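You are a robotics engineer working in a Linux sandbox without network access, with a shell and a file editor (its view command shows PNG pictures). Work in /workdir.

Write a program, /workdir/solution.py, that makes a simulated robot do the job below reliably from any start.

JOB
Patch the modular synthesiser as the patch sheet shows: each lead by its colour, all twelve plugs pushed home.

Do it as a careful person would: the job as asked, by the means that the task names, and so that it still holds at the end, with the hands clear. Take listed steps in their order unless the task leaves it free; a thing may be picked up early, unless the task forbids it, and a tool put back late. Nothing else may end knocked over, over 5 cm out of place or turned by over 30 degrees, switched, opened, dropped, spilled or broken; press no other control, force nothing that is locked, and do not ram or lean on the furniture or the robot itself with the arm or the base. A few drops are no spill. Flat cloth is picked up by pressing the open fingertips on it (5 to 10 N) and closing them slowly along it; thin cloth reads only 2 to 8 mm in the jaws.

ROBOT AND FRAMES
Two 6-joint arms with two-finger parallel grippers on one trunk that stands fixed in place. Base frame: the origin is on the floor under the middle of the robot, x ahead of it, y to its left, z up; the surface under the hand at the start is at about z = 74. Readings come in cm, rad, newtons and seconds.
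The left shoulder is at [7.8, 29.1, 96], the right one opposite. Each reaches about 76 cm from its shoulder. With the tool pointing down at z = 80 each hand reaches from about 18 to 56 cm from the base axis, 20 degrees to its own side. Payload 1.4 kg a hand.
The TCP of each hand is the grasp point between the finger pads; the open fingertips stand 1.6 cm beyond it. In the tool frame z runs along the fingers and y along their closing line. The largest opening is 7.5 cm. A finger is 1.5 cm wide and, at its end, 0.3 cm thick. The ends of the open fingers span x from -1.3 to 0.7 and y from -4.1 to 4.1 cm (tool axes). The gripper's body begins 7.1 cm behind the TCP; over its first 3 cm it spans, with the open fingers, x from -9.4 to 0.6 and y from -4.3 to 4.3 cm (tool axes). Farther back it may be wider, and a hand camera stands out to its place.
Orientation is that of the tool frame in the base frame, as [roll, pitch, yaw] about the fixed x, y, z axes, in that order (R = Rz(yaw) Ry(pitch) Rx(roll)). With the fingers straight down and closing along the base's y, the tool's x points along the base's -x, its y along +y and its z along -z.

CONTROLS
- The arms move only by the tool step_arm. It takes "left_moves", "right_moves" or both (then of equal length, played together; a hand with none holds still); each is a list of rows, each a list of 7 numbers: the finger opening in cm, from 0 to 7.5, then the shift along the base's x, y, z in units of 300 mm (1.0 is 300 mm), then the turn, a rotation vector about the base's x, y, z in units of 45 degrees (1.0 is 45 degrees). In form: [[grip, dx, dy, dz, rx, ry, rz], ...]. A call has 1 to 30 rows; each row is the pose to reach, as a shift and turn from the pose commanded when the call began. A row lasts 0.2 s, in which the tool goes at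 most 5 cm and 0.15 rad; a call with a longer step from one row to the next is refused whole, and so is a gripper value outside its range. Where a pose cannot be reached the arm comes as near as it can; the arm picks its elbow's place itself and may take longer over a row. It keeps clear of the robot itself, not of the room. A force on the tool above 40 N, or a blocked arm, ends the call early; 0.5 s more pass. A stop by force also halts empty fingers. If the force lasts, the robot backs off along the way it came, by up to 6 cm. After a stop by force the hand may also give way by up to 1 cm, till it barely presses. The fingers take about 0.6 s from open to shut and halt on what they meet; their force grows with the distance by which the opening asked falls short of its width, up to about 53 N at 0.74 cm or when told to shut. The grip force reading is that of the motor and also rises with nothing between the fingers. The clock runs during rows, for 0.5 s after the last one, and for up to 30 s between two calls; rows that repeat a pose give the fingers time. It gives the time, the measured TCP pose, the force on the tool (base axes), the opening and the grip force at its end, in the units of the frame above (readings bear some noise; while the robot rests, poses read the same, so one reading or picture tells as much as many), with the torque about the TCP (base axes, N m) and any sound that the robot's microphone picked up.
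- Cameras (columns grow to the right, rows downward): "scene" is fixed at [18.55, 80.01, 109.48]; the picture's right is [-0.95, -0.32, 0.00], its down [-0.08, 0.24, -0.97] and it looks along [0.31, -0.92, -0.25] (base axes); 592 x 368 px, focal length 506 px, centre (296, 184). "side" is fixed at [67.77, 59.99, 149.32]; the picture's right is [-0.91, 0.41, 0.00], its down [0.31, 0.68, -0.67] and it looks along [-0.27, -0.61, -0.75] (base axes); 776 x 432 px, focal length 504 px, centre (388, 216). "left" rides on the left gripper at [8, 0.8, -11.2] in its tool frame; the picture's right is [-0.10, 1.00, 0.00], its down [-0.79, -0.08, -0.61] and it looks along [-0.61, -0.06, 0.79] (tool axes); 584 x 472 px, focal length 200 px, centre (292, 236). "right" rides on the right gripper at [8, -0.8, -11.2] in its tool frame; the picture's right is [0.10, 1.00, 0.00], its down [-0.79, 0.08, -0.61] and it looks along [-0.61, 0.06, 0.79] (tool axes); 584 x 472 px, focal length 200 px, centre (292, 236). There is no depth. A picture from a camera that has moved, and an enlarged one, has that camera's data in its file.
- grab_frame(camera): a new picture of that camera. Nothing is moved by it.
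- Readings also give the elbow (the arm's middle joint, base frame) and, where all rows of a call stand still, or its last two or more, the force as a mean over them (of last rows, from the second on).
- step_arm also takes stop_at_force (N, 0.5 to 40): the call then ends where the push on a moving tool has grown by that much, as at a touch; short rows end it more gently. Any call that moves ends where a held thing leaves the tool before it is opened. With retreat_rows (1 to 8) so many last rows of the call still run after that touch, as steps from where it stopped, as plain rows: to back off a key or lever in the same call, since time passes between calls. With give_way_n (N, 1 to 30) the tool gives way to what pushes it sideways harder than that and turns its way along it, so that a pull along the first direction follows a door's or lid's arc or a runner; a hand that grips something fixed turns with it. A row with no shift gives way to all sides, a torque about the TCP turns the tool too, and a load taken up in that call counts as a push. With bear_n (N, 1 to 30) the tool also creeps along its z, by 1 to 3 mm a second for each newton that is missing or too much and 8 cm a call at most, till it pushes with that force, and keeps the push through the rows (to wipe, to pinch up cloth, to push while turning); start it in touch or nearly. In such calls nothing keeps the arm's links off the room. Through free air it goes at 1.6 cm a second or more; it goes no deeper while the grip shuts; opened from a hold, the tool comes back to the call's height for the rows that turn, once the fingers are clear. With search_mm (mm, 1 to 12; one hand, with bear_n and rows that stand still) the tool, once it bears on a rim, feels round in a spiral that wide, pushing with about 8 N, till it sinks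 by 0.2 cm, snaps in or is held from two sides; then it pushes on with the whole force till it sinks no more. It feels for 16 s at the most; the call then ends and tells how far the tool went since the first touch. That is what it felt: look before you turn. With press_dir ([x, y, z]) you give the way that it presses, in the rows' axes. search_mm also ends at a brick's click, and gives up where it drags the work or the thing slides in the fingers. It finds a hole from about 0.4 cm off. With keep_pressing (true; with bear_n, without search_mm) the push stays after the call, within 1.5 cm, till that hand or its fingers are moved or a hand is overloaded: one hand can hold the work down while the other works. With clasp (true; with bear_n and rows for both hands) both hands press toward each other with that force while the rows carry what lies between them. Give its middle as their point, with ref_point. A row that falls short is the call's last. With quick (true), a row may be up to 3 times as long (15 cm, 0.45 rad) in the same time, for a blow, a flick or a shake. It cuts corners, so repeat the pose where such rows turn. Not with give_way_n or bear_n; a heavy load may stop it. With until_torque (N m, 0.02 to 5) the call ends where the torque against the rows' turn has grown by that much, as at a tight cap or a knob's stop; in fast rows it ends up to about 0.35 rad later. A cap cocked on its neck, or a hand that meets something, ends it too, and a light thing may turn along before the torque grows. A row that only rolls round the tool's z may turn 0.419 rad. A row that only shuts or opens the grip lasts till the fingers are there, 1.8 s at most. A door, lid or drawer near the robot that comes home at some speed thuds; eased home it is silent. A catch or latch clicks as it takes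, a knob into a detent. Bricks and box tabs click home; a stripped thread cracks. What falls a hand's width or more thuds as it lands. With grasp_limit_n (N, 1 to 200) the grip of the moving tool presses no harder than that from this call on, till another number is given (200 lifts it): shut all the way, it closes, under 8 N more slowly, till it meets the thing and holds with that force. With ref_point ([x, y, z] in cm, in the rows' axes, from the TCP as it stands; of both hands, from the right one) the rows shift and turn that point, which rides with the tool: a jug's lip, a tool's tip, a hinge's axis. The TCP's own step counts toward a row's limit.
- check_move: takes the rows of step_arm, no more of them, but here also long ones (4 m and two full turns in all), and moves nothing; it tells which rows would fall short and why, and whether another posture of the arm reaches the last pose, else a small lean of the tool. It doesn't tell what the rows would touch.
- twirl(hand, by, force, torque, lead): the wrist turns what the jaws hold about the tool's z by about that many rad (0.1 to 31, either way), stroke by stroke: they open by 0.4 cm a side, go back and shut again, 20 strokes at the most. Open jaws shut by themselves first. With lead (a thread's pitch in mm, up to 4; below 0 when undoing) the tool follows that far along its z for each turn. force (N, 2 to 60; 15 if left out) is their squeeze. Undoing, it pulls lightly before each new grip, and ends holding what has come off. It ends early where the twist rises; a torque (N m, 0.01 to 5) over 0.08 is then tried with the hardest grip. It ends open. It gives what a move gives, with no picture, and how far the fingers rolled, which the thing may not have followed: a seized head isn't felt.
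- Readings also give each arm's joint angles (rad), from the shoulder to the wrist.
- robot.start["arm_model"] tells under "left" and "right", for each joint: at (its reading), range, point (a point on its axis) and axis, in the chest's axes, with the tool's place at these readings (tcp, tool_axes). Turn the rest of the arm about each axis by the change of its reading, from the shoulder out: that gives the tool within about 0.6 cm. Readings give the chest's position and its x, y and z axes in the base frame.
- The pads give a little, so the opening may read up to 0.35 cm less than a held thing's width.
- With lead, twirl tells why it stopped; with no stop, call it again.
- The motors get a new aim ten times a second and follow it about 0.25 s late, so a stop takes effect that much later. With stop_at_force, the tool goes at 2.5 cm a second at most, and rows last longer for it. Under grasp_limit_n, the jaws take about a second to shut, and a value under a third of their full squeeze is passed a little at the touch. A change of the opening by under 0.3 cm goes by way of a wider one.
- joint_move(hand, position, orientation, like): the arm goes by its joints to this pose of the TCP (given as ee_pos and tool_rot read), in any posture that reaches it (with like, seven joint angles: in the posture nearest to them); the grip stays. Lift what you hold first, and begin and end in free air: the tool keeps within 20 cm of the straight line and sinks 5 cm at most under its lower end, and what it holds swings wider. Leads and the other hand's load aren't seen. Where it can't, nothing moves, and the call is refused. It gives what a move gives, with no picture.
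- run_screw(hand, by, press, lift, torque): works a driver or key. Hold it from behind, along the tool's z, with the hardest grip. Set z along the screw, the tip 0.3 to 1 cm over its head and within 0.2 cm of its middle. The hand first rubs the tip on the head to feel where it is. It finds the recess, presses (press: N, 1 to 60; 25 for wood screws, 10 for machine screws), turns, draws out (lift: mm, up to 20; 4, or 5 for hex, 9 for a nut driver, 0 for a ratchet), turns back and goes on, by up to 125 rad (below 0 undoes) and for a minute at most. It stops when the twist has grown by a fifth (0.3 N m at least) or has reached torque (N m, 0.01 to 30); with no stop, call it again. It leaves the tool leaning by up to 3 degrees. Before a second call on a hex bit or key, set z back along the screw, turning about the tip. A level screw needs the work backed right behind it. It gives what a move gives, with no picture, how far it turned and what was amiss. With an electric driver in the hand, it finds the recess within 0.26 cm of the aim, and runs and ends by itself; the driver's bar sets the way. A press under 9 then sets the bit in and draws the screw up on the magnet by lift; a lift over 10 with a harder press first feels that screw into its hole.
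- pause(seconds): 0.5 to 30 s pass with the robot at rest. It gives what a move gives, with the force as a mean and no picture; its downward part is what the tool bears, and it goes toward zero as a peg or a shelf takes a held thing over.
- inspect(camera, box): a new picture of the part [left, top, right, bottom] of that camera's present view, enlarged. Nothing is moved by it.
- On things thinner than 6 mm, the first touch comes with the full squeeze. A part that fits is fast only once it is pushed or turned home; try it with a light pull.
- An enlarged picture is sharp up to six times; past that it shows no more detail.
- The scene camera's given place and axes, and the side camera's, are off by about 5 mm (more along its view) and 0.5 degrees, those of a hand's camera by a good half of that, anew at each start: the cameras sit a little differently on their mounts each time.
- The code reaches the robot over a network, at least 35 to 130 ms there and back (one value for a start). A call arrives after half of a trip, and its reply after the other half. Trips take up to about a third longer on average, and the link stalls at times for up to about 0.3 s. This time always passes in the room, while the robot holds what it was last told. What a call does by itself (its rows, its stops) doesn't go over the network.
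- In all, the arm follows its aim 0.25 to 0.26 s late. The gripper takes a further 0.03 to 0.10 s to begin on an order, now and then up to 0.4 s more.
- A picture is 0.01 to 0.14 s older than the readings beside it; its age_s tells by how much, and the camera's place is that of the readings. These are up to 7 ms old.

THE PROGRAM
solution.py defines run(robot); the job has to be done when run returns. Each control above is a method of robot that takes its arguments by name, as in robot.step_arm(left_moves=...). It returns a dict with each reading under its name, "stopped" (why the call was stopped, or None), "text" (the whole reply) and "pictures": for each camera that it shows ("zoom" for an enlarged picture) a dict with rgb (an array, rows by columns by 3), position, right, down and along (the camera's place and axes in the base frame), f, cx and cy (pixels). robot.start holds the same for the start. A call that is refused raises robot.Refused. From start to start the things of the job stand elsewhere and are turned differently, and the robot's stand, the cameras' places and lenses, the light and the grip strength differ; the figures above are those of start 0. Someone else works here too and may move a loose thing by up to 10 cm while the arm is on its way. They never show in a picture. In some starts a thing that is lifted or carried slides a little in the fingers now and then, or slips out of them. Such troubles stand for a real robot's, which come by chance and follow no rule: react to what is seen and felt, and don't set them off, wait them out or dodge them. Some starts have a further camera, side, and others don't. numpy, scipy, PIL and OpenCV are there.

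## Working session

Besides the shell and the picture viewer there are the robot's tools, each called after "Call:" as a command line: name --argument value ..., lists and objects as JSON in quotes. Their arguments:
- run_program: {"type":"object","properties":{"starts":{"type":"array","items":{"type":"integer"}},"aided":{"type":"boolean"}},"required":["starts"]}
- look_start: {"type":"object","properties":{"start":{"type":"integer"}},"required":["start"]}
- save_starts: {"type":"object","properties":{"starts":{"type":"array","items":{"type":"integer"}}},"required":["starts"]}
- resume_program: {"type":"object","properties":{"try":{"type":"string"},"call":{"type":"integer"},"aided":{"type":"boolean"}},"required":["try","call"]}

Start 0 reads:
clock: 0.0
left_ee_pos: [29.99, 15.16, 97.63]
left_tool_rot: [3.14, 0.012, 3.138]
left_ft_force: [-0.1, 0.3, 0.0]
left_moment: [-0.02, -0.02, 0.04]
left_gripper_width: 7.48
left_finger_force: 0.0
left_joint angles: [0.485, 0.175, 0.0, 1.649, 1.309, 1.578, 0.482]
left_elbow: [11.75, 26.9, 121.95]
right_ee_pos: [28.16, -43.56, 97.82]
right_tool_rot: [-3.13, 0.002, 3.131]
right_ft_force: [-0.7, -1.0, 0.1]
right_moment: [-0.01, 0.05, 0.01]
right_gripper_width: 7.49
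right_finger_force: 0.1
right_joint angles: [-0.466, 0.093, 0.0, 1.735, 1.306, 1.581, -0.457]
right_elbow: [9.8, -32.06, 122.32]
chest position: [-0.01, 0.01, 95.99]
chest axes: [[1.0, -0.0004, 0.0], [0.0004, 1.0, 0.0], [0.0, 0.0, 1.0]]
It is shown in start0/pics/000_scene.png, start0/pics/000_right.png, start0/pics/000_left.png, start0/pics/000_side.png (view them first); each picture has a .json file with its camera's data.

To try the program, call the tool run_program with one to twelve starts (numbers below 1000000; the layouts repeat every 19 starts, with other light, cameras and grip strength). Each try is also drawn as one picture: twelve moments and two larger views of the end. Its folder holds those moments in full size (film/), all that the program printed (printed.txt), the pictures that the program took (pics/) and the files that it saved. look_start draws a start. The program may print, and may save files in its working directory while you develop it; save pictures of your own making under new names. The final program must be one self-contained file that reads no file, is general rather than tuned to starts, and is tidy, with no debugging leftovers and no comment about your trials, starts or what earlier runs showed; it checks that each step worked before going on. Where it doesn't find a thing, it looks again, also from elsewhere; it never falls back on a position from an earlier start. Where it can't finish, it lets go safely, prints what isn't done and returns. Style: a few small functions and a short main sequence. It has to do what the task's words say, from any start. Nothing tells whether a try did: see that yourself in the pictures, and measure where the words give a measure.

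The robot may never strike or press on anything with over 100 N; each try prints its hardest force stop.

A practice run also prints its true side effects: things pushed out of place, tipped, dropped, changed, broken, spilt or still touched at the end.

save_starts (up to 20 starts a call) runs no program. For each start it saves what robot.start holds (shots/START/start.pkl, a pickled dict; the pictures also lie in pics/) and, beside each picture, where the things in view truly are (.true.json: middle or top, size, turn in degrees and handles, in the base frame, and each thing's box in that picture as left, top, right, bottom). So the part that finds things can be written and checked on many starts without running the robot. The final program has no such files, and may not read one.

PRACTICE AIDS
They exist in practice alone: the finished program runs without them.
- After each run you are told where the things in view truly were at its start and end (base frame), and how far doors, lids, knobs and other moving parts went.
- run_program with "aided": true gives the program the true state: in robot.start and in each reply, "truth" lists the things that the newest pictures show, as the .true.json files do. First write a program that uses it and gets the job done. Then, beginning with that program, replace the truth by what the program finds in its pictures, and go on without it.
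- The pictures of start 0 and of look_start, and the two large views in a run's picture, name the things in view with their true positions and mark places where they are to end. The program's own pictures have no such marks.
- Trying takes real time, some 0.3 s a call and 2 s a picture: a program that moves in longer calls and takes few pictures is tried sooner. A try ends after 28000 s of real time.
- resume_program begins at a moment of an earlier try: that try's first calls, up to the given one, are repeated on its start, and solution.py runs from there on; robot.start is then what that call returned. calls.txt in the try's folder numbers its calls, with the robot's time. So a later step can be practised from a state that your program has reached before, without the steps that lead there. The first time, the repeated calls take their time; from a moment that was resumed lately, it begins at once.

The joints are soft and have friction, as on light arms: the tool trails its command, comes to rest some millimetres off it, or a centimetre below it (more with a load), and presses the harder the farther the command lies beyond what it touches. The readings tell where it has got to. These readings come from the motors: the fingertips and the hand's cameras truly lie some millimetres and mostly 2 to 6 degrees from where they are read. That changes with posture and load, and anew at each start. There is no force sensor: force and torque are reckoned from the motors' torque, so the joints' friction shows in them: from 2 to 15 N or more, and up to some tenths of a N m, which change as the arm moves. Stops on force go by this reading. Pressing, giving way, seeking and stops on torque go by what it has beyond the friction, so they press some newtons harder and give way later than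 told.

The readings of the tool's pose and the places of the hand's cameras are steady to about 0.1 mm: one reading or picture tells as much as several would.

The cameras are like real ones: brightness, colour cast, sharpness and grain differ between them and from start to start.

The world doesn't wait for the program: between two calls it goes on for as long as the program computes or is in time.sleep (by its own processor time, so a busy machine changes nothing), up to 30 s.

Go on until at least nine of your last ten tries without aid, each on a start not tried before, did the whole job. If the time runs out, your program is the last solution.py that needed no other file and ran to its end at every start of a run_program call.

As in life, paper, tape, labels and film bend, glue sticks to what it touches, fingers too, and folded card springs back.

```bash
cd /workdir; ls -laR . | head -50; cat start0/pics/*.json; nproc; free -g; python3 -V; python3 -c "import cv2, scipy, numpy; print(cv2.__version__, scipy.__version__, numpy.__version__)"; pip list 2>/dev/null
```

```text
.:
total 16
drwxr-xr-x  4 agent agent 4096 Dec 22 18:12 .
drwxr-xr-x 22 root  root  4096 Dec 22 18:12 ..
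drwxr-xr-x  2 agent agent 4096 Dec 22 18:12 pics
drwxr-xr-x  3 agent agent 4096 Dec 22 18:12 start0

./pics:
total 8
drwxr-xr-x 2 agent agent 4096 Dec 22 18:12 .
drwxr-xr-x 4 agent agent 4096 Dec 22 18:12 ..

./start0:
total 12
drwxr-xr-x 3 agent agent 4096 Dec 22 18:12 .
drwxr-xr-x 4 agent agent 4096 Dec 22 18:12 ..
drwxr-xr-x 2 agent agent 4096 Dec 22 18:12 pics

./start0/pics:
total 1588
drwxr-xr-x 2 agent agent   4096 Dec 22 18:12 .
drwxr-xr-x 3 agent agent   4096 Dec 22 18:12 ..
-rw-r--r-- 1 agent agent    197 Jan  1  1970 000_left.json
-rw-r--r-- 1 agent agent 352473 Jan  1  1970 000_left.png
-rw-r--r-- 1 agent agent    195 Jan  1  1970 000_right.json
-rw-r--r-- 1 agent agent 382204 Jan  1  1970 000_right.png
-rw-r--r-- 1 agent agent    196 Jan  1  1970 000_scene.json
-rw-r--r-- 1 agent agent 345319 Jan  1  1970 000_scene.png
-rw-r--r-- 1 agent agent    194 Jan  1  1970 000_side.json
-rw-r--r-- 1 agent agent 509850 Jan  1  1970 000_side.png
{"position": [21.95, 15.99, 108.69], "right": [0.1021, 0.9947, 0.0042], "down": [0.7792, -0.0826, 0.6214], "along": [0.6185, -0.0603, -0.7835], "f": 200.3, "cx": 292.0, "cy": 236.0, "age_s": 0.112}{"position": [20.07, -44.12, 108.93], "right": [-0.0873, 0.9961, -0.012], "down": [0.787, 0.0764, 0.6122], "along": [0.6108, 0.044, -0.7906], "f": 200.3, "cx": 292.0, "cy": 236.0, "age_s": 0.126}{"position": [18.55, 80.01, 109.48], "right": [-0.948, -0.3182, 0.0], "down": [-0.0796, 0.2372, -0.9682], "along": [0.3081, -0.9179, -0.2502], "f": 505.5, "cx": 296.0, "cy": 184.0, "age_s": 0.111}{"position": [67.77, 59.99, 149.32], "right": [-0.9108, 0.413, 0.0], "down": [0.3084, 0.6802, -0.665], "along": [-0.2746, -0.6057, -0.7468], "f": 504.5, "cx": 388.0, "cy": 216.0, "age_s": 0.105}2
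               total        used        free      shared  buff/cache   available
Mem:               3           0           3           0           0           3
Swap:              0           0           0
Python 3.13.15
4.12.0 1.16.1 2.3.5
```

View /workdir/start0/pics/000_scene.png

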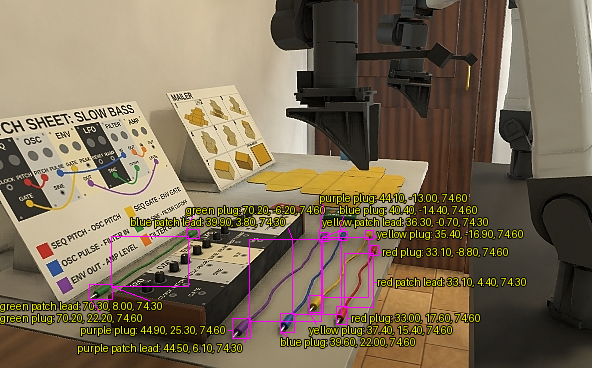

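View /workdir/start0/pics/000_right.png

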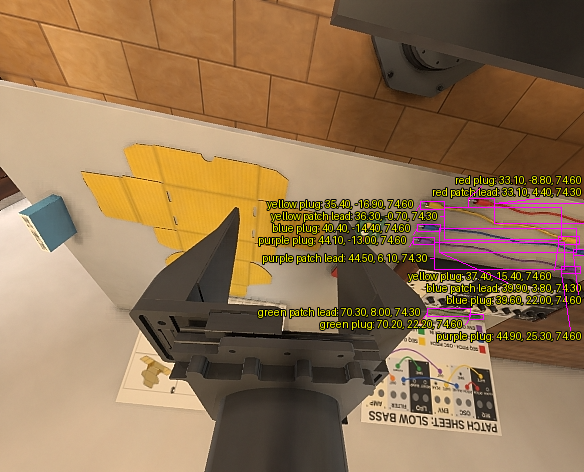

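View /workdir/start0/pics/000_left.png

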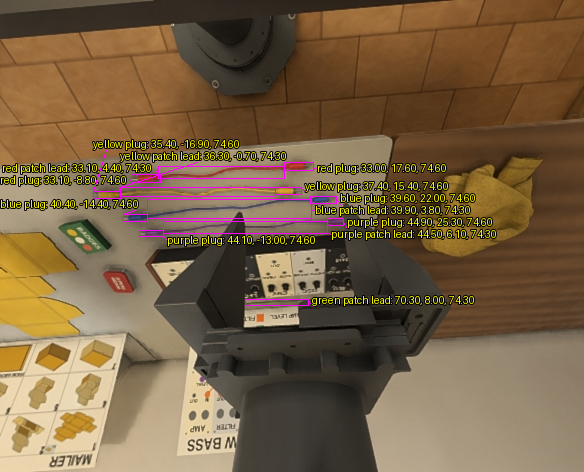

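View /workdir/start0/pics/000_side.png

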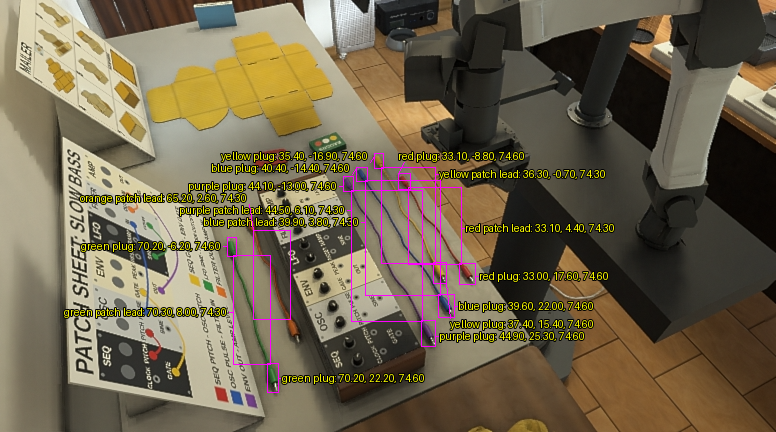

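Call:
save_starts --starts '[0,1,2,3,4,5,6,7,8,9,10,11,12,13,14,15,16,17,18]'

```text
shots/0: start.pkl, pics/000_scene.true.json, pics/000_right.true.json, pics/000_left.true.json, pics/000_side.true.json
shots/1: start.pkl, pics/000_scene.true.json, pics/000_right.true.json, pics/000_left.true.json, pics/000_side.true.json
shots/2: start.pkl, pics/000_scene.true.json, pics/000_right.true.json, pics/000_left.true.json, pics/000_side.true.json
shots/3: start.pkl, pics/000_scene.true.json, pics/000_right.true.json, pics/000_left.true.json, pics/000_side.true.json
shots/4: start.pkl, pics/000_scene.true.json, pics/000_right.true.json, pics/000_left.true.json, pics/000_side.true.json
shots/5: start.pkl, pics/000_scene.true.json, pics/000_right.true.json, pics/000_left.true.json, pics/000_side.true.json
shots/6: start.pkl, pics/000_scene.true.json, pics/000_right.true.json, pics/000_left.true.json, pics/000_side.true.json
shots/7: start.pkl, pics/000_scene.true.json, pics/000_right.true.json, pics/000_left.true.json, pics/000_side.true.json
shots/8: start.pkl, pics/000_scene.true.json, pics/000_right.true.json, pics/000_left.true.json, pics/000_side.true.json
shots/9: start.pkl, pics/000_scene.true.json, pics/000_right.true.json, pics/000_left.true.json, pics/000_side.true.json
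shots/10: start.pkl, pics/000_scene.true.json, pics/000_right.true.json, pics/000_left.true.json, pics/000_side.true.json
shots/11: start.pkl, pics/000_scene.true.json, pics/000_right.true.json, pics/000_left.true.json, pics/000_side.true.json
shots/12: start.pkl, pics/000_scene.true.json, pics/000_right.true.json, pics/000_left.true.json, pics/000_side.true.json
shots/13: start.pkl, pics/000_scene.true.json, pics/000_right.true.json, pics/000_left.true.json, pics/000_side.true.json
shots/14: start.pkl, pics/000_scene.true.json, pics/000_right.true.json, pics/000_left.true.json, pics/000_side.true.json
shots/15: start.pkl, pics/000_scene.true.json, pics/000_right.true.json, pics/000_left.true.json, pics/000_side.true.json
shots/16: start.pkl, pics/000_scene.true.json, pics/000_right.true.json, pics/000_left.true.json, pics/000_side.true.json
shots/17: start.pkl, pics/000_scene.true.json, pics/000_right.true.json, pics/000_left.true.json, pics/000_side.true.json
shots/18: start.pkl, pics/000_scene.true.json, pics/000_right.true.json, pics/000_left.true.json, pics/000_side.true.json
```

Call:
look_start --start 1

```text
clock: 0.0
left_ee_pos: [31.7, 10.3, 97.72]
left_tool_rot: [-3.129, 0.002, 3.136]
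left_ft_force: [-0.5, 0.3, 0.5]
left_moment: [-0.03, -0.02, -0.01]
left_gripper_width: 7.53
left_finger_force: 0.0
left_joint angles: [0.576, 0.33, 0.0, 1.449, 1.353, 1.56, 0.569]
left_elbow: [15.12, 24.34, 121.05]
right_ee_pos: [30.64, -13.0, 97.57]
right_tool_rot: [3.136, -0.003, -3.138]
right_ft_force: [0.3, -0.9, -0.2]
right_moment: [-0.05, -0.01, 0.02]
right_gripper_width: 7.49
right_finger_force: 0.0
right_joint angles: [0.527, 0.248, 0.0, 1.564, 1.33, 1.566, 0.524]
right_elbow: [13.55, -25.68, 121.55]
chest position: [-0.01, 0.01, 96.02]
chest axes: [[1.0, -0.0004, 0.0], [0.0004, 1.0, 0.0], [0.0, 0.0, 1.0]]
pictures: runs/002_start1/pics/000_scene.png, runs/002_start1/pics/000_right.png, runs/002_start1/pics/000_left.png, runs/002_start1/pics/000_side.png
```

```bash
cd /workdir; ls shots/0 shots/0/pics; cat shots/0/pics/000_side.true.json; python3 -c "
import pickle
s=pickle.load(open('shots/0/start.pkl','rb'))
for k,v in s.items():
    if k=='pictures':
        for c,p in v.items(): print(c,{a:(b if a!='rgb' else b.shape) for a,b in p.items()})
    else: print(k,repr(v))
"
```

```text
shots/0:
pics
start.pkl

shots/0/pics:
000_left.json
000_left.png
000_left.true.json
000_right.json
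000_right.png
000_right.true.json
000_scene.json
000_scene.png
000_scene.true.json
000_side.json
000_side.png
000_side.true.json
{"time_s": 0.0, "things": [{"name": "red patch lead", "centre": [33.1, 4.4, 74.3], "corners": [[33.1, -6.6, 74.6], [33.1, -6.6, 74.6], [33.0, 15.4, 74.6], [33.0, 15.4, 74.6]], "top_z": 74.6, "box": [408, 187, 461, 264]}, {"name": "red plug", "centre": [33.0, 17.6, 74.6], "size": [1.2, 1.2, 4.8], "yaw": 1.0, "tilt": 90, "foot_top_z": [73.9, 75.3], "box": [459, 263, 475, 284]}, {"name": "red plug", "centre": [33.1, -8.8, 74.6], "size": [1.2, 1.2, 4.8], "yaw": 180.0, "tilt": 90, "foot_top_z": [73.9, 75.3], "box": [398, 173, 410, 189]}, {"name": "yellow patch lead", "centre": [36.3, -0.7, 74.3], "corners": [[35.5, -14.7, 74.6], [37.3, 13.2, 74.6], [37.3, 13.2, 74.6], [35.5, -14.7, 74.6]], "top_z": 74.6, "box": [381, 167, 435, 263]}, {"name": "yellow plug", "centre": [37.4, 15.4, 74.6], "size": [1.2, 1.2, 4.8], "yaw": 176.0, "tilt": 90, "foot_top_z": [73.9, 75.3], "box": [433, 262, 446, 283]}, {"name": "yellow plug", "centre": [35.4, -16.9, 74.6], "size": [1.2, 1.2, 4.8], "yaw": -3.0, "tilt": 90, "foot_top_z": [73.9, 75.3], "box": [374, 153, 383, 168]}, {"name": "blue patch lead", "centre": [39.9, 3.8, 74.3], "corners": [[40.3, -12.2, 74.6], [40.3, -12.2, 74.6], [39.7, 19.8, 74.6], [39.7, 19.8, 74.6]], "top_z": 74.6, "box": [365, 180, 440, 295]}, {"name": "blue plug", "centre": [39.6, 22.0, 74.6], "size": [1.2, 1.2, 4.8], "yaw": -179.0, "tilt": 90, "foot_top_z": [73.9, 75.3], "box": [438, 294, 454, 317]}, {"name": "blue plug", "centre": [40.4, -14.4, 74.6], "size": [1.2, 1.2, 4.8], "yaw": 2.0, "tilt": 90, "foot_top_z": [73.9, 75.3], "box": [356, 167, 367, 181]}, {"name": "green patch lead", "centre": [70.3, 8.0, 74.3], "corners": [[70.2, -4.0, 74.6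], [70.2, -4.0, 74.6], [70.2, 20.0, 74.6], [70.2, 20.0, 74.6]], "top_z": 74.6, "box": [233, 255, 270, 364]}, {"name": "green plug", "centre": [70.2, 22.2, 74.6], "size": [1.2, 1.2, 4.8], "yaw": 0.0, "tilt": 90, "foot_top_z": [73.9, 75.3], "box": [267, 363, 278, 392]}, {"name": "green plug", "centre": [70.2, -6.2, 74.6], "size": [1.2, 1.2, 4.8], "yaw": 180.0, "tilt": 90, "foot_top_z": [73.9, 75.3], "box": [227, 237, 236, 256]}, {"name": "purple patch lead", "centre": [44.5, 6.1, 74.3], "corners": [[44.1, -10.8, 74.6], [44.9, 23.1, 74.6], [44.9, 23.1, 74.6], [44.1, -10.8, 74.6]], "top_z": 74.6, "box": [351, 190, 422, 321]}, {"name": "purple plug", "centre": [44.9, 25.3, 74.6], "size": [1.2, 1.2, 4.8], "yaw": 177.0, "tilt": 90, "foot_top_z": [74.0, 75.2], "box": [421, 320, 435, 346]}, {"name": "purple plug", "centre": [44.1, -13.0, 74.6], "size": [1.2, 1.2, 4.8], "yaw": 0.0, "tilt": 90, "foot_top_z": [74.0, 75.2], "box": [343, 176, 353, 191]}, {"name": "orange patch lead", "centre": [65.2, 2.6, 74.3], "corners": [[65.5, -8.4, 74.6], [65.5, -8.4, 74.6], [64.9, 13.6, 74.6], [64.9, 13.6, 74.6]], "top_z": 74.6, "box": [253, 230, 290, 319]}]}stopped None
text 'clock: 0.0\nleft_ee_pos: [29.99, 15.16, 97.63]\nleft_tool_rot: [3.14, 0.012, 3.138]\nleft_ft_force: [-0.1, 0.3, 0.0]\nleft_moment: [-0.02, -0.02, 0.04]\nleft_gripper_width: 7.48\nleft_finger_force: 0.0\nleft_joint angles: [0.485, 0.175, 0.0, 1.649, 1.309, 1.578, 0.482]\nleft_elbow: [11.75, 26.9, 121.95]\nright_ee_pos: [28.16, -43.56, 97.82]\nright_tool_rot: [-3.13, 0.002, 3.131]\nright_ft_force: [-0.7, -1.0, 0.1]\nright_moment: [-0.01, 0.05, 0.01]\nright_gripper_width: 7.49\nright_finger_force: 0.1\nright_joint angles: [-0.466, 0.093, 0.0, 1.735, 1.306, 1.581, -0.457]\nright_elbow: [9.8, -32.06, 122.32]\nchest position: [-0.01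, 0.01, 95.99]\nchest axes: [[1.0, -0.0004, 0.0], [0.0004, 1.0, 0.0], [0.0, 0.0, 1.0]]'
clock 0.0
left_ee_pos [29.99, 15.16, 97.63]
left_tool_rot [3.14, 0.012, 3.138]
left_ft_force [-0.1, 0.3, 0.0]
left_moment [-0.02, -0.02, 0.04]
left_gripper_width 7.48
left_finger_force 0.0
left_joint angles [0.485, 0.175, 0.0, 1.649, 1.309, 1.578, 0.482]
left_elbow [11.75, 26.9, 121.95]
right_ee_pos [28.16, -43.56, 97.82]
right_tool_rot [-3.13, 0.002, 3.131]
right_ft_force [-0.7, -1.0, 0.1]
right_moment [-0.01, 0.05, 0.01]
right_gripper_width 7.49
right_finger_force 0.1
right_joint angles [-0.466, 0.093, 0.0, 1.735, 1.306, 1.581, -0.457]
right_elbow [9.8, -32.06, 122.32]
chest position [-0.01, 0.01, 95.99]
chest axes [[1.0, -0.0004, 0.0], [0.0004, 1.0, 0.0], [0.0, 0.0, 1.0]]
scene {'position': array([ 18.55,  80.01, 109.48]), 'right': array([-0.948 , -0.3182,  0.    ]), 'down': array([-0.0796,  0.2372, -0.9682]), 'along': array([ 0.3081, -0.9179, -0.2502]), 'f': 505.5, 'cx': 296.0, 'cy': 184.0, 'age_s': 0.111, 'rgb': (368, 592, 3)}
right {'position': array([ 20.07, -44.12, 108.93]), 'right': array([-0.0873,  0.9961, -0.012 ]), 'down': array([0.787 , 0.0764, 0.6122]), 'along': array([ 0.6108,  0.044 , -0.7906]), 'f': 200.3, 'cx': 292.0, 'cy': 236.0, 'age_s': 0.126, 'rgb': (472, 584, 3)}
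left {'position': array([ 21.95,  15.99, 108.69]), 'right': array([0.1021, 0.9947, 0.0042]), 'down': array([ 0.7792, -0.0826,  0.6214]), 'along': array([ 0.6185, -0.0603, -0.7835]), 'f': 200.3, 'cx': 292.0, 'cy': 236.0, 'age_s': 0.112, 'rgb': (472, 584, 3)}
side {'position': array([ 67.77,  59.99, 149.32]), 'right': array([-0.9108,  0.413 ,  0.    ]), 'down': array([ 0.3084,  0.6802, -0.665 ]), 'along': array([-0.2746, -0.6057, -0.7468]), 'f': 504.5, 'cx': 388.0, 'cy': 216.0, 'age_s': 0.105, 'rgb': (432, 776, 3)}
arm_model {'left': {'at': [0.4852, 0.17366, 0.0, 1.64864, 1.309, 1.57848, 0.48154], 'range': [[-2.58309, 3.01942], [-1.53589, 2.05949], [0.0, 0.0], [0.03491, 3.05433], [-1.53589, 1.53589], [0.03491, 3.10669], [-2.05949, 2.05949]], 'point': [[6.0, 30.0, -4.09], [7.77, 29.06, 0.0], [7.77, 29.06, 0.0], [11.8, 26.94, 26.0], [34.11, 15.17, 25.72], [37.68, 13.3, 18.36], [34.23, 15.14, 14.79]], 'axis': [[0.0, 0.0, -1.0], [0.4665, 0.8845, 0.0], [0.0, 0.0, 0.0], [0.4665, 0.8845, 0.0], [0.4665, 0.8845, 0.0], [0.8845, -0.4664, 0.0103], [-0.0127, -0.002, 0.9999]], 'slides': [False, False, False, False, False, False, False], 'tcp': [29.99, 15.19, 1.63], 'tool_axes': [[-0.9999, 0.0037, -0.0127], [0.0036, 1.0, 0.002], [0.0127, 0.002, -0.9999]]}, 'right': {'at': [-0.4667, 0.0932, 0.0, 1.73556, 1.30568, 1.58127, -0.45745], 'range': [[-2.58309, 3.01942], [-1.53589, 2.05949], [0.0, 0.0], [0.03491, 3.05433], [-1.53589, 1.53589], [0.03491, 3.10669], [-2.05949, 2.05949]], 'point': [[6.0, -30.0, -4.09], [7.79, -30.9, 0.0], [7.79, -30.9, 0.0], [9.98, -32.0, 26.29], [32.51, -43.35, 25.84], [36.08, -45.15, 18.46], [32.56, -43.42, 14.91]], 'axis': [[0.0, 0.0, 1.0], [0.4499, 0.8931, 0.0], [0.0, 0.0, 0.0], [0.4499, 0.8931, 0.0], [0.4499, 0.8931, 0.0], [-0.8931, 0.4499, -0.0072], [0.0017, -0.0126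, -0.9999]], 'slides': [False, False, False, False, False, False, False], 'tcp': [28.18, -43.55, 1.8], 'tool_axes': [[-1.0, 0.0092, -0.0018], [0.0092, 0.9999, -0.0126], [0.0017, -0.0126, -0.9999]]}}
```

View /workdir/shots/0/pics/000_side.png

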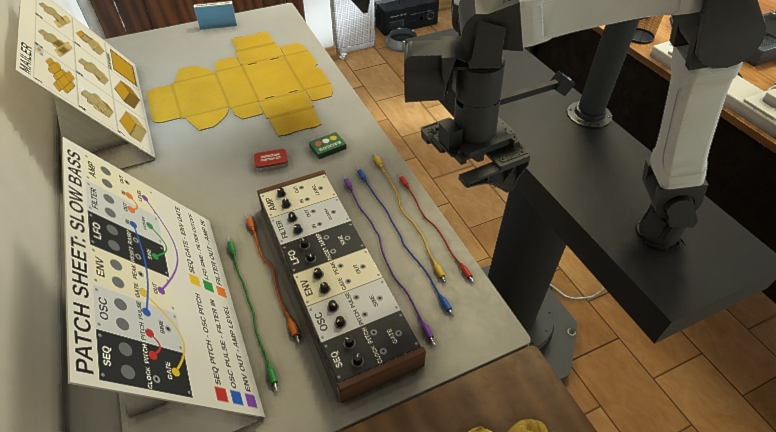

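View /workdir/runs/002_start1/pics/000_side.png

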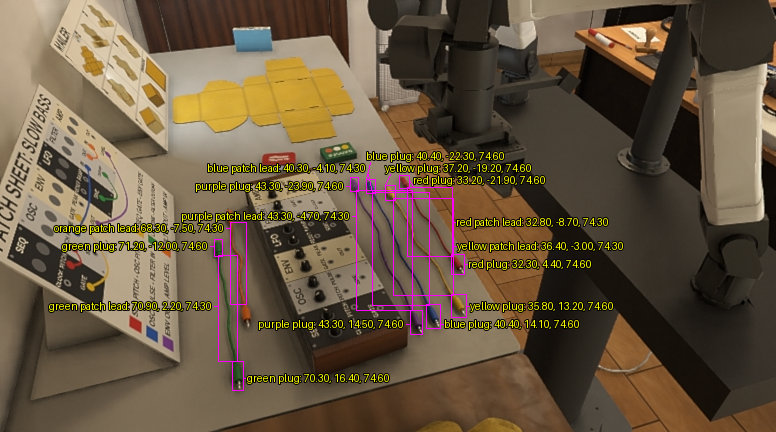

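```bash
cd /workdir; mkdir -p dev view; cat > dev/mont.py <<'E'
import cv2, numpy as np, sys
def mont(imgs, cols, scale=1.0, labels=None):
    h=max(i.shape[0] for i in imgs); w=max(i.shape[1] for i in imgs)
    rows=(len(imgs)+cols-1)//cols
    M=np.zeros((rows*h,cols*w,3),np.uint8)
    for k,i in enumerate(imgs):
        i=i.copy()
        if labels: cv2.putText(i,str(labels[k]),(5,22),0,0.7,(0,255,0),2)
        M[k//cols*h:k//cols*h+i.shape[0],k%cols*w:k%cols*w+i.shape[1]]=i
    if scale!=1: M=cv2.resize(M,None,fx=scale,fy=scale,interpolation=cv2.INTER_AREA if scale<1 else cv2.INTER_CUBIC)
    return M
if __name__=='__main__':
    out=sys.argv[1]; cols=int(sys.argv[2]); sc=float(sys.argv[3]); fs=sys.argv[4:]
    cv2.imwrite(out,mont([cv2.imread(f) for f in fs],cols,sc,[f.split('/')[-1][:-4] if 'shots' not in f else f.split('/')[1] for f in fs]))
E
python3 dev/mont.py view/side.png 4 0.62 $(for i in $(seq 0 18); do echo shots/$i/pics/000_side.png; done)
python3 dev/mont.py view/scene.png 4 0.8 $(for i in $(seq 0 18); do echo shots/$i/pics/000_scene.png; done)
python3 - <<'E'
import json,pickle,numpy as np
for i in range(19):
    s=pickle.load(open(f'shots/{i}/start.pkl','rb'))
    T={}
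    for c in ['scene','side','left','right']:
        for t in json.load(open(f'shots/{i}/pics/000_{c}.true.json'))['things']:
            T[(t['name'],tuple(t['centre']))]=t
    print(i,s['left_ee_pos'],s['right_ee_pos'],s['chest position'],{c:(p['f'],p['rgb'].shape[:2],p['position'].tolist()) for c,p in s['pictures'].items()})
    print('   ',[(k[0].split()[0],)+k[1][:2] for k in sorted(T) if 'plug' in k[0]], set(k[0] for k in T if 'plug' not in k[0] and 'lead' not in k[0]))
E
```

```text
0 [29.99, 15.16, 97.63] [28.16, -43.56, 97.82] [-0.01, 0.01, 95.99] {'scene': (505.5, (368, 592), [18.55, 80.01, 109.48]), 'right': (200.3, (472, 584), [20.07, -44.12, 108.93]), 'left': (200.3, (472, 584), [21.95, 15.99, 108.69]), 'side': (504.5, (432, 776), [67.77, 59.99, 149.32])}
    [('blue', 39.6, 22.0), ('blue', 40.4, -14.4), ('green', 70.2, -6.2), ('green', 70.2, 22.2), ('purple', 44.1, -13.0), ('purple', 44.9, 25.3), ('red', 33.0, 17.6), ('red', 33.1, -8.8), ('yellow', 35.4, -16.9), ('yellow', 37.4, 15.4)] set()
1 [31.7, 10.3, 97.72] [30.64, -13.0, 97.57] [-0.01, 0.01, 96.02] {'scene': (504.0, (368, 592), [21.84, -84.96, 116.41]), 'right': (200.3, (472, 584), [22.63, -13.94, 108.72]), 'left': (200.3, (472, 584), [23.71, 11.4, 108.84]), 'side': (551.4, (432, 776), [64.09, 66.94, 140.0])}
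    [('blue', 40.4, -22.3), ('blue', 40.4, 14.1), ('green', 70.3, 16.4), ('green', 71.2, -12.0), ('purple', 43.3, -23.9), ('purple', 43.3, 14.5), ('red', 32.3, 4.4), ('red', 33.2, -21.9), ('yellow', 35.8, 13.2), ('yellow', 37.2, -19.2)] set()
2 [31.7, 38.79, 101.69] [27.43, 4.68, 97.74] [0.01, 0.0, 96.01] {'scene': (505.5, (368, 592), [84.28, -33.16, 126.58]), 'right': (200.3, (472, 584), [19.18, 3.38, 108.66]), 'left': (200.3, (472, 584), [23.62, 39.86, 112.79]), 'side': (593.5, (432, 776), [52.89, 3.82, 173.26])}
    [('blue', 22.1, 42.1), ('blue', 47.9, 16.3), ('green', 44.5, 61.8), ('green', 64.6, 41.7), ('purple', 23.9, 44.4), ('purple', 51.1, 17.3), ('red', 24.5, 29.1), ('red', 43.2, 10.5), ('yellow', 21.1, 38.7), ('yellow', 43.6, 15.4)] set()
3 [26.96, 4.9, 97.68] [32.03, -22.87, 97.6] [0.0, -0.0, 96.0] {'scene': (471.0, (368, 592), [37.85, 72.66, 115.3]), 'right': (200.3, (472, 584), [24.09, -23.76, 108.75]), 'left': (200.3, (472, 584), [18.77, 5.7, 108.73]), 'side': (593.5, (432, 776), [22.62, -82.23, 137.32])}
    [('blue', 35.4, -27.3), ('blue', 35.4, 9.1), ('green', 65.7, -26.1), ('green', 66.7, 2.3), ('purple', 39.9, -30.3), ('purple', 41.8, 8.1), ('red', 28.5, -23.4), ('red', 28.5, 3.0), ('yellow', 30.7, 9.7), ('yellow', 32.1, -22.7)] set()
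4 [29.54, 15.66, 97.61] [31.71, -10.79, 97.62] [0.01, -0.01, 96.0] {'scene': (505.5, (368, 592), [32.75, -80.78, 117.44]), 'right': (200.3, (472, 584), [23.65, -11.61, 108.71]), 'left': (200.3, (472, 584), [21.43, 16.56, 108.73]), 'side': (399.3, (432, 776), [66.8, -13.04, 172.7])}
    [('blue', 32.8, -18.4), ('blue', 35.1, 17.9), ('green', 65.7, 7.8), ('green', 67.2, -20.6), ('purple', 36.0, -21.0), ('purple', 38.5, 17.3), ('red', 27.5, -14.2), ('red', 28.3, 12.2), ('yellow', 31.2, 24.0), ('yellow', 32.2, -8.4)] set()
5 [31.8, 9.94, 97.7] [29.22, -16.14, 97.57] [-0.02, -0.01, 96.0] {'scene': (505.5, (368, 592), [29.98, 79.6, 107.11]), 'right': (200.3, (472, 584), [21.17, -16.92, 108.71]), 'left': (200.3, (472, 584), [23.9, 10.83, 108.82]), 'side': (578.9, (432, 776), [20.61, -74.71, 136.75])}
    [('blue', 37.7, -22.9), ('blue', 39.7, 13.5), ('green', 67.9, -25.5), ('orange', 66.3, 16.1), ('purple', 42.7, 11.7), ('purple', 42.9, -26.7), ('red', 32.8, -15.2), ('red', 33.1, 11.2), ('yellow', 35.9, 17.6), ('yellow', 36.4, -14.8)] set()
6 [26.33, 6.67, 97.72] [32.88, -21.9, 97.64] [0.01, -0.01, 96.01] {'scene': (505.5, (368, 592), [9.59, -86.59, 113.83]), 'right': (200.3, (472, 584), [24.85, -22.79, 108.72]), 'left': (200.3, (472, 584), [18.29, 7.62, 108.88]), 'side': (593.5, (432, 776), [46.17, 2.01, 177.22])}
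    [('blue', 40.4, -27.3), ('blue', 40.4, 9.1), ('green', 71.4, -3.4), ('green', 72.9, -31.8), ('purple', 43.3, -28.9), ('purple', 43.3, 9.5), ('red', 33.7, -0.7), ('red', 33.9, -27.1), ('yellow', 37.4, -23.2), ('yellow', 37.4, 9.2)] set()
7 [27.0, 39.16, 97.54] [27.17, 3.3, 97.6] [-0.0, -0.02, 96.0] {'scene': (505.5, (368, 592), [65.99, -48.42, 112.16]), 'right': (200.3, (472, 584), [19.04, 2.41, 108.69]), 'left': (200.3, (472, 584), [19.06, 39.96, 108.69]), 'side': (587.0, (432, 776), [40.12, 4.19, 174.47])}
    [('blue', 22.1, 42.1), ('blue', 47.9, 16.3), ('green', 52.0, 55.8), ('green', 71.6, 35.3), ('purple', 25.6, 45.2), ('purple', 52.3, 17.5), ('red', 20.8, 35.0), ('red', 39.3, 16.2), ('yellow', 19.9, 40.0), ('yellow', 42.8, 17.1)] set()
8 [28.94, 42.54, 97.51] [29.35, -15.84, 101.99] [-0.0, -0.01, 96.01] {'scene': (505.5, (368, 592), [10.37, -81.93, 112.13]), 'right': (200.3, (472, 584), [21.44, -16.77, 113.14]), 'left': (200.3, (472, 584), [20.76, 43.26, 108.61]), 'side': (593.5, (432, 776), [60.79, 28.92, 220.3])}
    [('blue', 40.4, -27.3), ('blue', 40.4, 9.1), ('green', 70.9, -20.0), ('green', 72.5, 8.3), ('purple', 43.3, -28.9), ('purple', 43.3, 9.5), ('red', 34.2, -17.4), ('red', 34.5, 9.0), ('yellow', 37.4, -23.2), ('yellow', 37.4, 9.2)] set()
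9 [26.48, 45.65, 97.32] [30.1, -14.11, 97.59] [-0.01, -0.0, 96.01] {'scene': (493.4, (368, 592), [31.5, -83.15, 114.71]), 'right': (200.3, (472, 584), [22.08, -15.01, 108.75]), 'left': (200.3, (472, 584), [18.6, 46.21, 108.53]), 'side': (579.3, (432, 776), [16.55, 31.96, 180.83])}
    [('blue', 40.4, -22.3), ('blue', 40.4, 14.1), ('green', 69.6, 1.7), ('green', 69.7, -26.7), ('purple', 43.6, -22.2), ('purple', 45.1, 16.1), ('red', 32.8, -25.0), ('red', 34.0, 1.4), ('yellow', 36.3, 16.0), ('yellow', 36.9, -16.4)] set()
10 [29.85, 15.22, 97.66] [28.67, -42.98, 99.29] [-0.01, -0.0, 95.98] {'scene': (505.5, (368, 592), [79.26, -73.8, 153.15]), 'right': (200.3, (472, 584), [20.62, -43.55, 110.47]), 'left': (200.3, (472, 584), [21.83, 15.96, 108.74]), 'side': (593.5, (432, 776), [1.38, 74.39, 122.33])}
    [('blue', 40.4, -12.3), ('blue', 40.4, 24.1), ('green', 72.9, -2.3), ('green', 76.0, 25.9), ('purple', 43.3, -13.9), ('purple', 43.3, 24.5), ('red', 33.7, 22.8), ('red', 33.9, -3.6), ('yellow', 37.4, -8.2), ('yellow', 37.4, 24.2)] set()
11 [27.44, 1.34, 97.77] [34.18, -26.54, 97.66] [-0.0, -0.01, 96.01] {'scene': (462.6, (368, 592), [46.92, -99.53, 113.27]), 'right': (200.3, (472, 584), [26.05, -27.46, 108.76]), 'left': (200.3, (472, 584), [19.4, 2.28, 108.8]), 'side': (593.5, (432, 776), [52.73, 1.82, 179.13])}
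    [('blue', 36.2, -35.4), ('blue', 39.5, 0.9), ('green', 70.2, -26.2), ('green', 70.2, 2.2), ('purple', 41.7, -30.6), ('purple', 42.2, 7.8), ('red', 32.4, -28.5), ('red', 32.4, -2.1), ('yellow', 34.0, 5.4), ('yellow', 34.4, -26.9)] set()
12 [30.12, 14.18, 97.68] [30.31, -13.79, 97.6] [-0.01, -0.01, 96.0] {'scene': (502.0, (368, 592), [19.87, -79.9, 123.8]), 'right': (200.3, (472, 584), [22.29, -14.78, 108.73]), 'left': (200.3, (472, 584), [22.14, 15.25, 108.81]), 'side': (593.5, (432, 776), [33.34, 77.83, 123.81])}
    [('blue', 40.4, -22.3), ('blue', 40.4, 14.1), ('green', 71.0, -14.3), ('green', 71.8, 14.1), ('purple', 43.3, -23.9), ('purple', 43.3, 14.5), ('red', 32.7, 2.8), ('red', 33.0, -23.5), ('yellow', 36.8, -19.7), ('yellow', 37.2, 12.7)] set()
13 [23.16, 34.92, 97.54] [31.61, -34.69, 97.7] [-0.01, -0.0, 95.99] {'scene': (505.5, (368, 592), [-29.74, 78.89, 111.32]), 'right': (200.3, (472, 584), [23.61, -35.31, 108.91]), 'left': (200.3, (472, 584), [15.25, 35.9, 108.65]), 'side': (593.5, (432, 776), [46.71, -4.62, 186.74])}
    [('blue', 25.7, 38.5), ('blue', 51.4, 12.8), ('green', 48.1, 58.3), ('green', 68.2, 38.2), ('purple', 27.5, 40.9), ('purple', 54.6, 13.7), ('red', 20.9, 34.6), ('red', 38.8, 15.1), ('yellow', 23.6, 36.5), ('yellow', 46.3, 13.4)] set()
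14 [29.35, 15.8, 97.59] [29.95, -14.65, 97.62] [-0.03, -0.0, 95.98] {'scene': (502.0, (368, 592), [43.26, -84.55, 114.16]), 'right': (200.3, (472, 584), [21.96, -15.53, 108.72]), 'left': (200.3, (472, 584), [21.33, 16.59, 108.78]), 'side': (578.4, (432, 776), [11.73, 72.55, 115.1])}
    [('blue', 37.9, -22.7), ('blue', 39.5, 13.7), ('green', 70.6, -12.1), ('green', 70.7, 16.3), ('purple', 40.1, 20.4), ('purple', 42.9, -17.9), ('red', 33.7, -26.0), ('red', 34.1, 0.4), ('yellow', 35.6, 20.5), ('yellow', 36.9, -11.9)] set()
15 [28.21, 43.13, 97.42] [32.25, -22.65, 97.65] [-0.02, 0.0, 96.0] {'scene': (465.4, (368, 592), [25.64, -81.71, 127.63]), 'right': (200.3, (472, 584), [24.22, -23.62, 108.76]), 'left': (200.3, (472, 584), [20.28, 43.95, 108.62]), 'side': (593.5, (432, 776), [21.13, 30.35, 180.02])}
    [('blue', 40.4, -27.3), ('blue', 40.4, 9.1), ('green', 70.8, 7.7), ('green', 71.1, -20.7), ('purple', 43.3, 5.3), ('purple', 44.5, -33.1), ('red', 32.8, -21.2), ('red', 33.8, 5.2), ('yellow', 35.9, -23.3), ('yellow', 37.1, 9.1)] set()
16 [24.08, 30.84, 102.03] [31.5, -34.7, 97.14] [-0.0, -0.0, 96.01] {'scene': (505.5, (368, 592), [-20.26, 82.71, 125.94]), 'right': (200.3, (472, 584), [23.59, -35.32, 108.39]), 'left': (200.3, (472, 584), [16.34, 31.86, 113.29]), 'side': (593.5, (432, 776), [41.84, -22.4, 218.58])}
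    [('blue', 30.4, 33.0), ('blue', 55.4, 6.6), ('green', 47.1, 59.9), ('green', 67.0, 39.6), ('purple', 28.4, 39.4), ('purple', 55.2, 11.8), ('red', 27.4, 26.9), ('red', 45.8, 8.0), ('yellow', 25.7, 33.5), ('yellow', 48.9, 11.0)] set()
17 [29.98, 39.76, 97.24] [28.01, -27.59, 102.07] [0.0, 0.0, 96.0] {'scene': (475.8, (368, 592), [13.65, -86.59, 110.99]), 'right': (200.3, (472, 584), [20.09, -28.5, 113.22]), 'left': (200.3, (472, 584), [22.02, 40.39, 108.5]), 'side': (593.5, (432, 776), [22.19, 29.76, 178.22])}
    [('blue', 39.6, -1.5), ('blue', 40.1, -37.9), ('green', 70.2, -26.2), ('green', 70.2, 2.2), ('purple', 42.7, 4.1), ('purple', 43.1, -34.3), ('red', 32.7, -4.3), ('red', 33.2, -30.7), ('yellow', 36.3, -29.7), ('yellow', 36.5, 2.7)] set()
18 [29.01, 16.37, 101.44] [31.85, -10.5, 97.64] [-0.02, 0.0, 95.98] {'scene': (505.5, (368, 592), [29.85, -76.95, 106.41]), 'right': (200.3, (472, 584), [23.8, -11.33, 108.69]), 'left': (200.3, (472, 584), [20.91, 17.29, 112.6]), 'side': (593.5, (432, 776), [36.06, 32.82, 175.02])}
    [('blue', 39.1, 24.2), ('blue', 39.2, -12.2), ('green', 66.3, 29.3), ('green', 70.5, 1.3), ('purple', 43.3, -11.9), ('purple', 43.7, 26.5), ('red', 34.3, -14.5), ('red', 34.9, 11.9), ('yellow', 33.2, 28.3), ('yellow', 37.3, -3.8)] set()
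```

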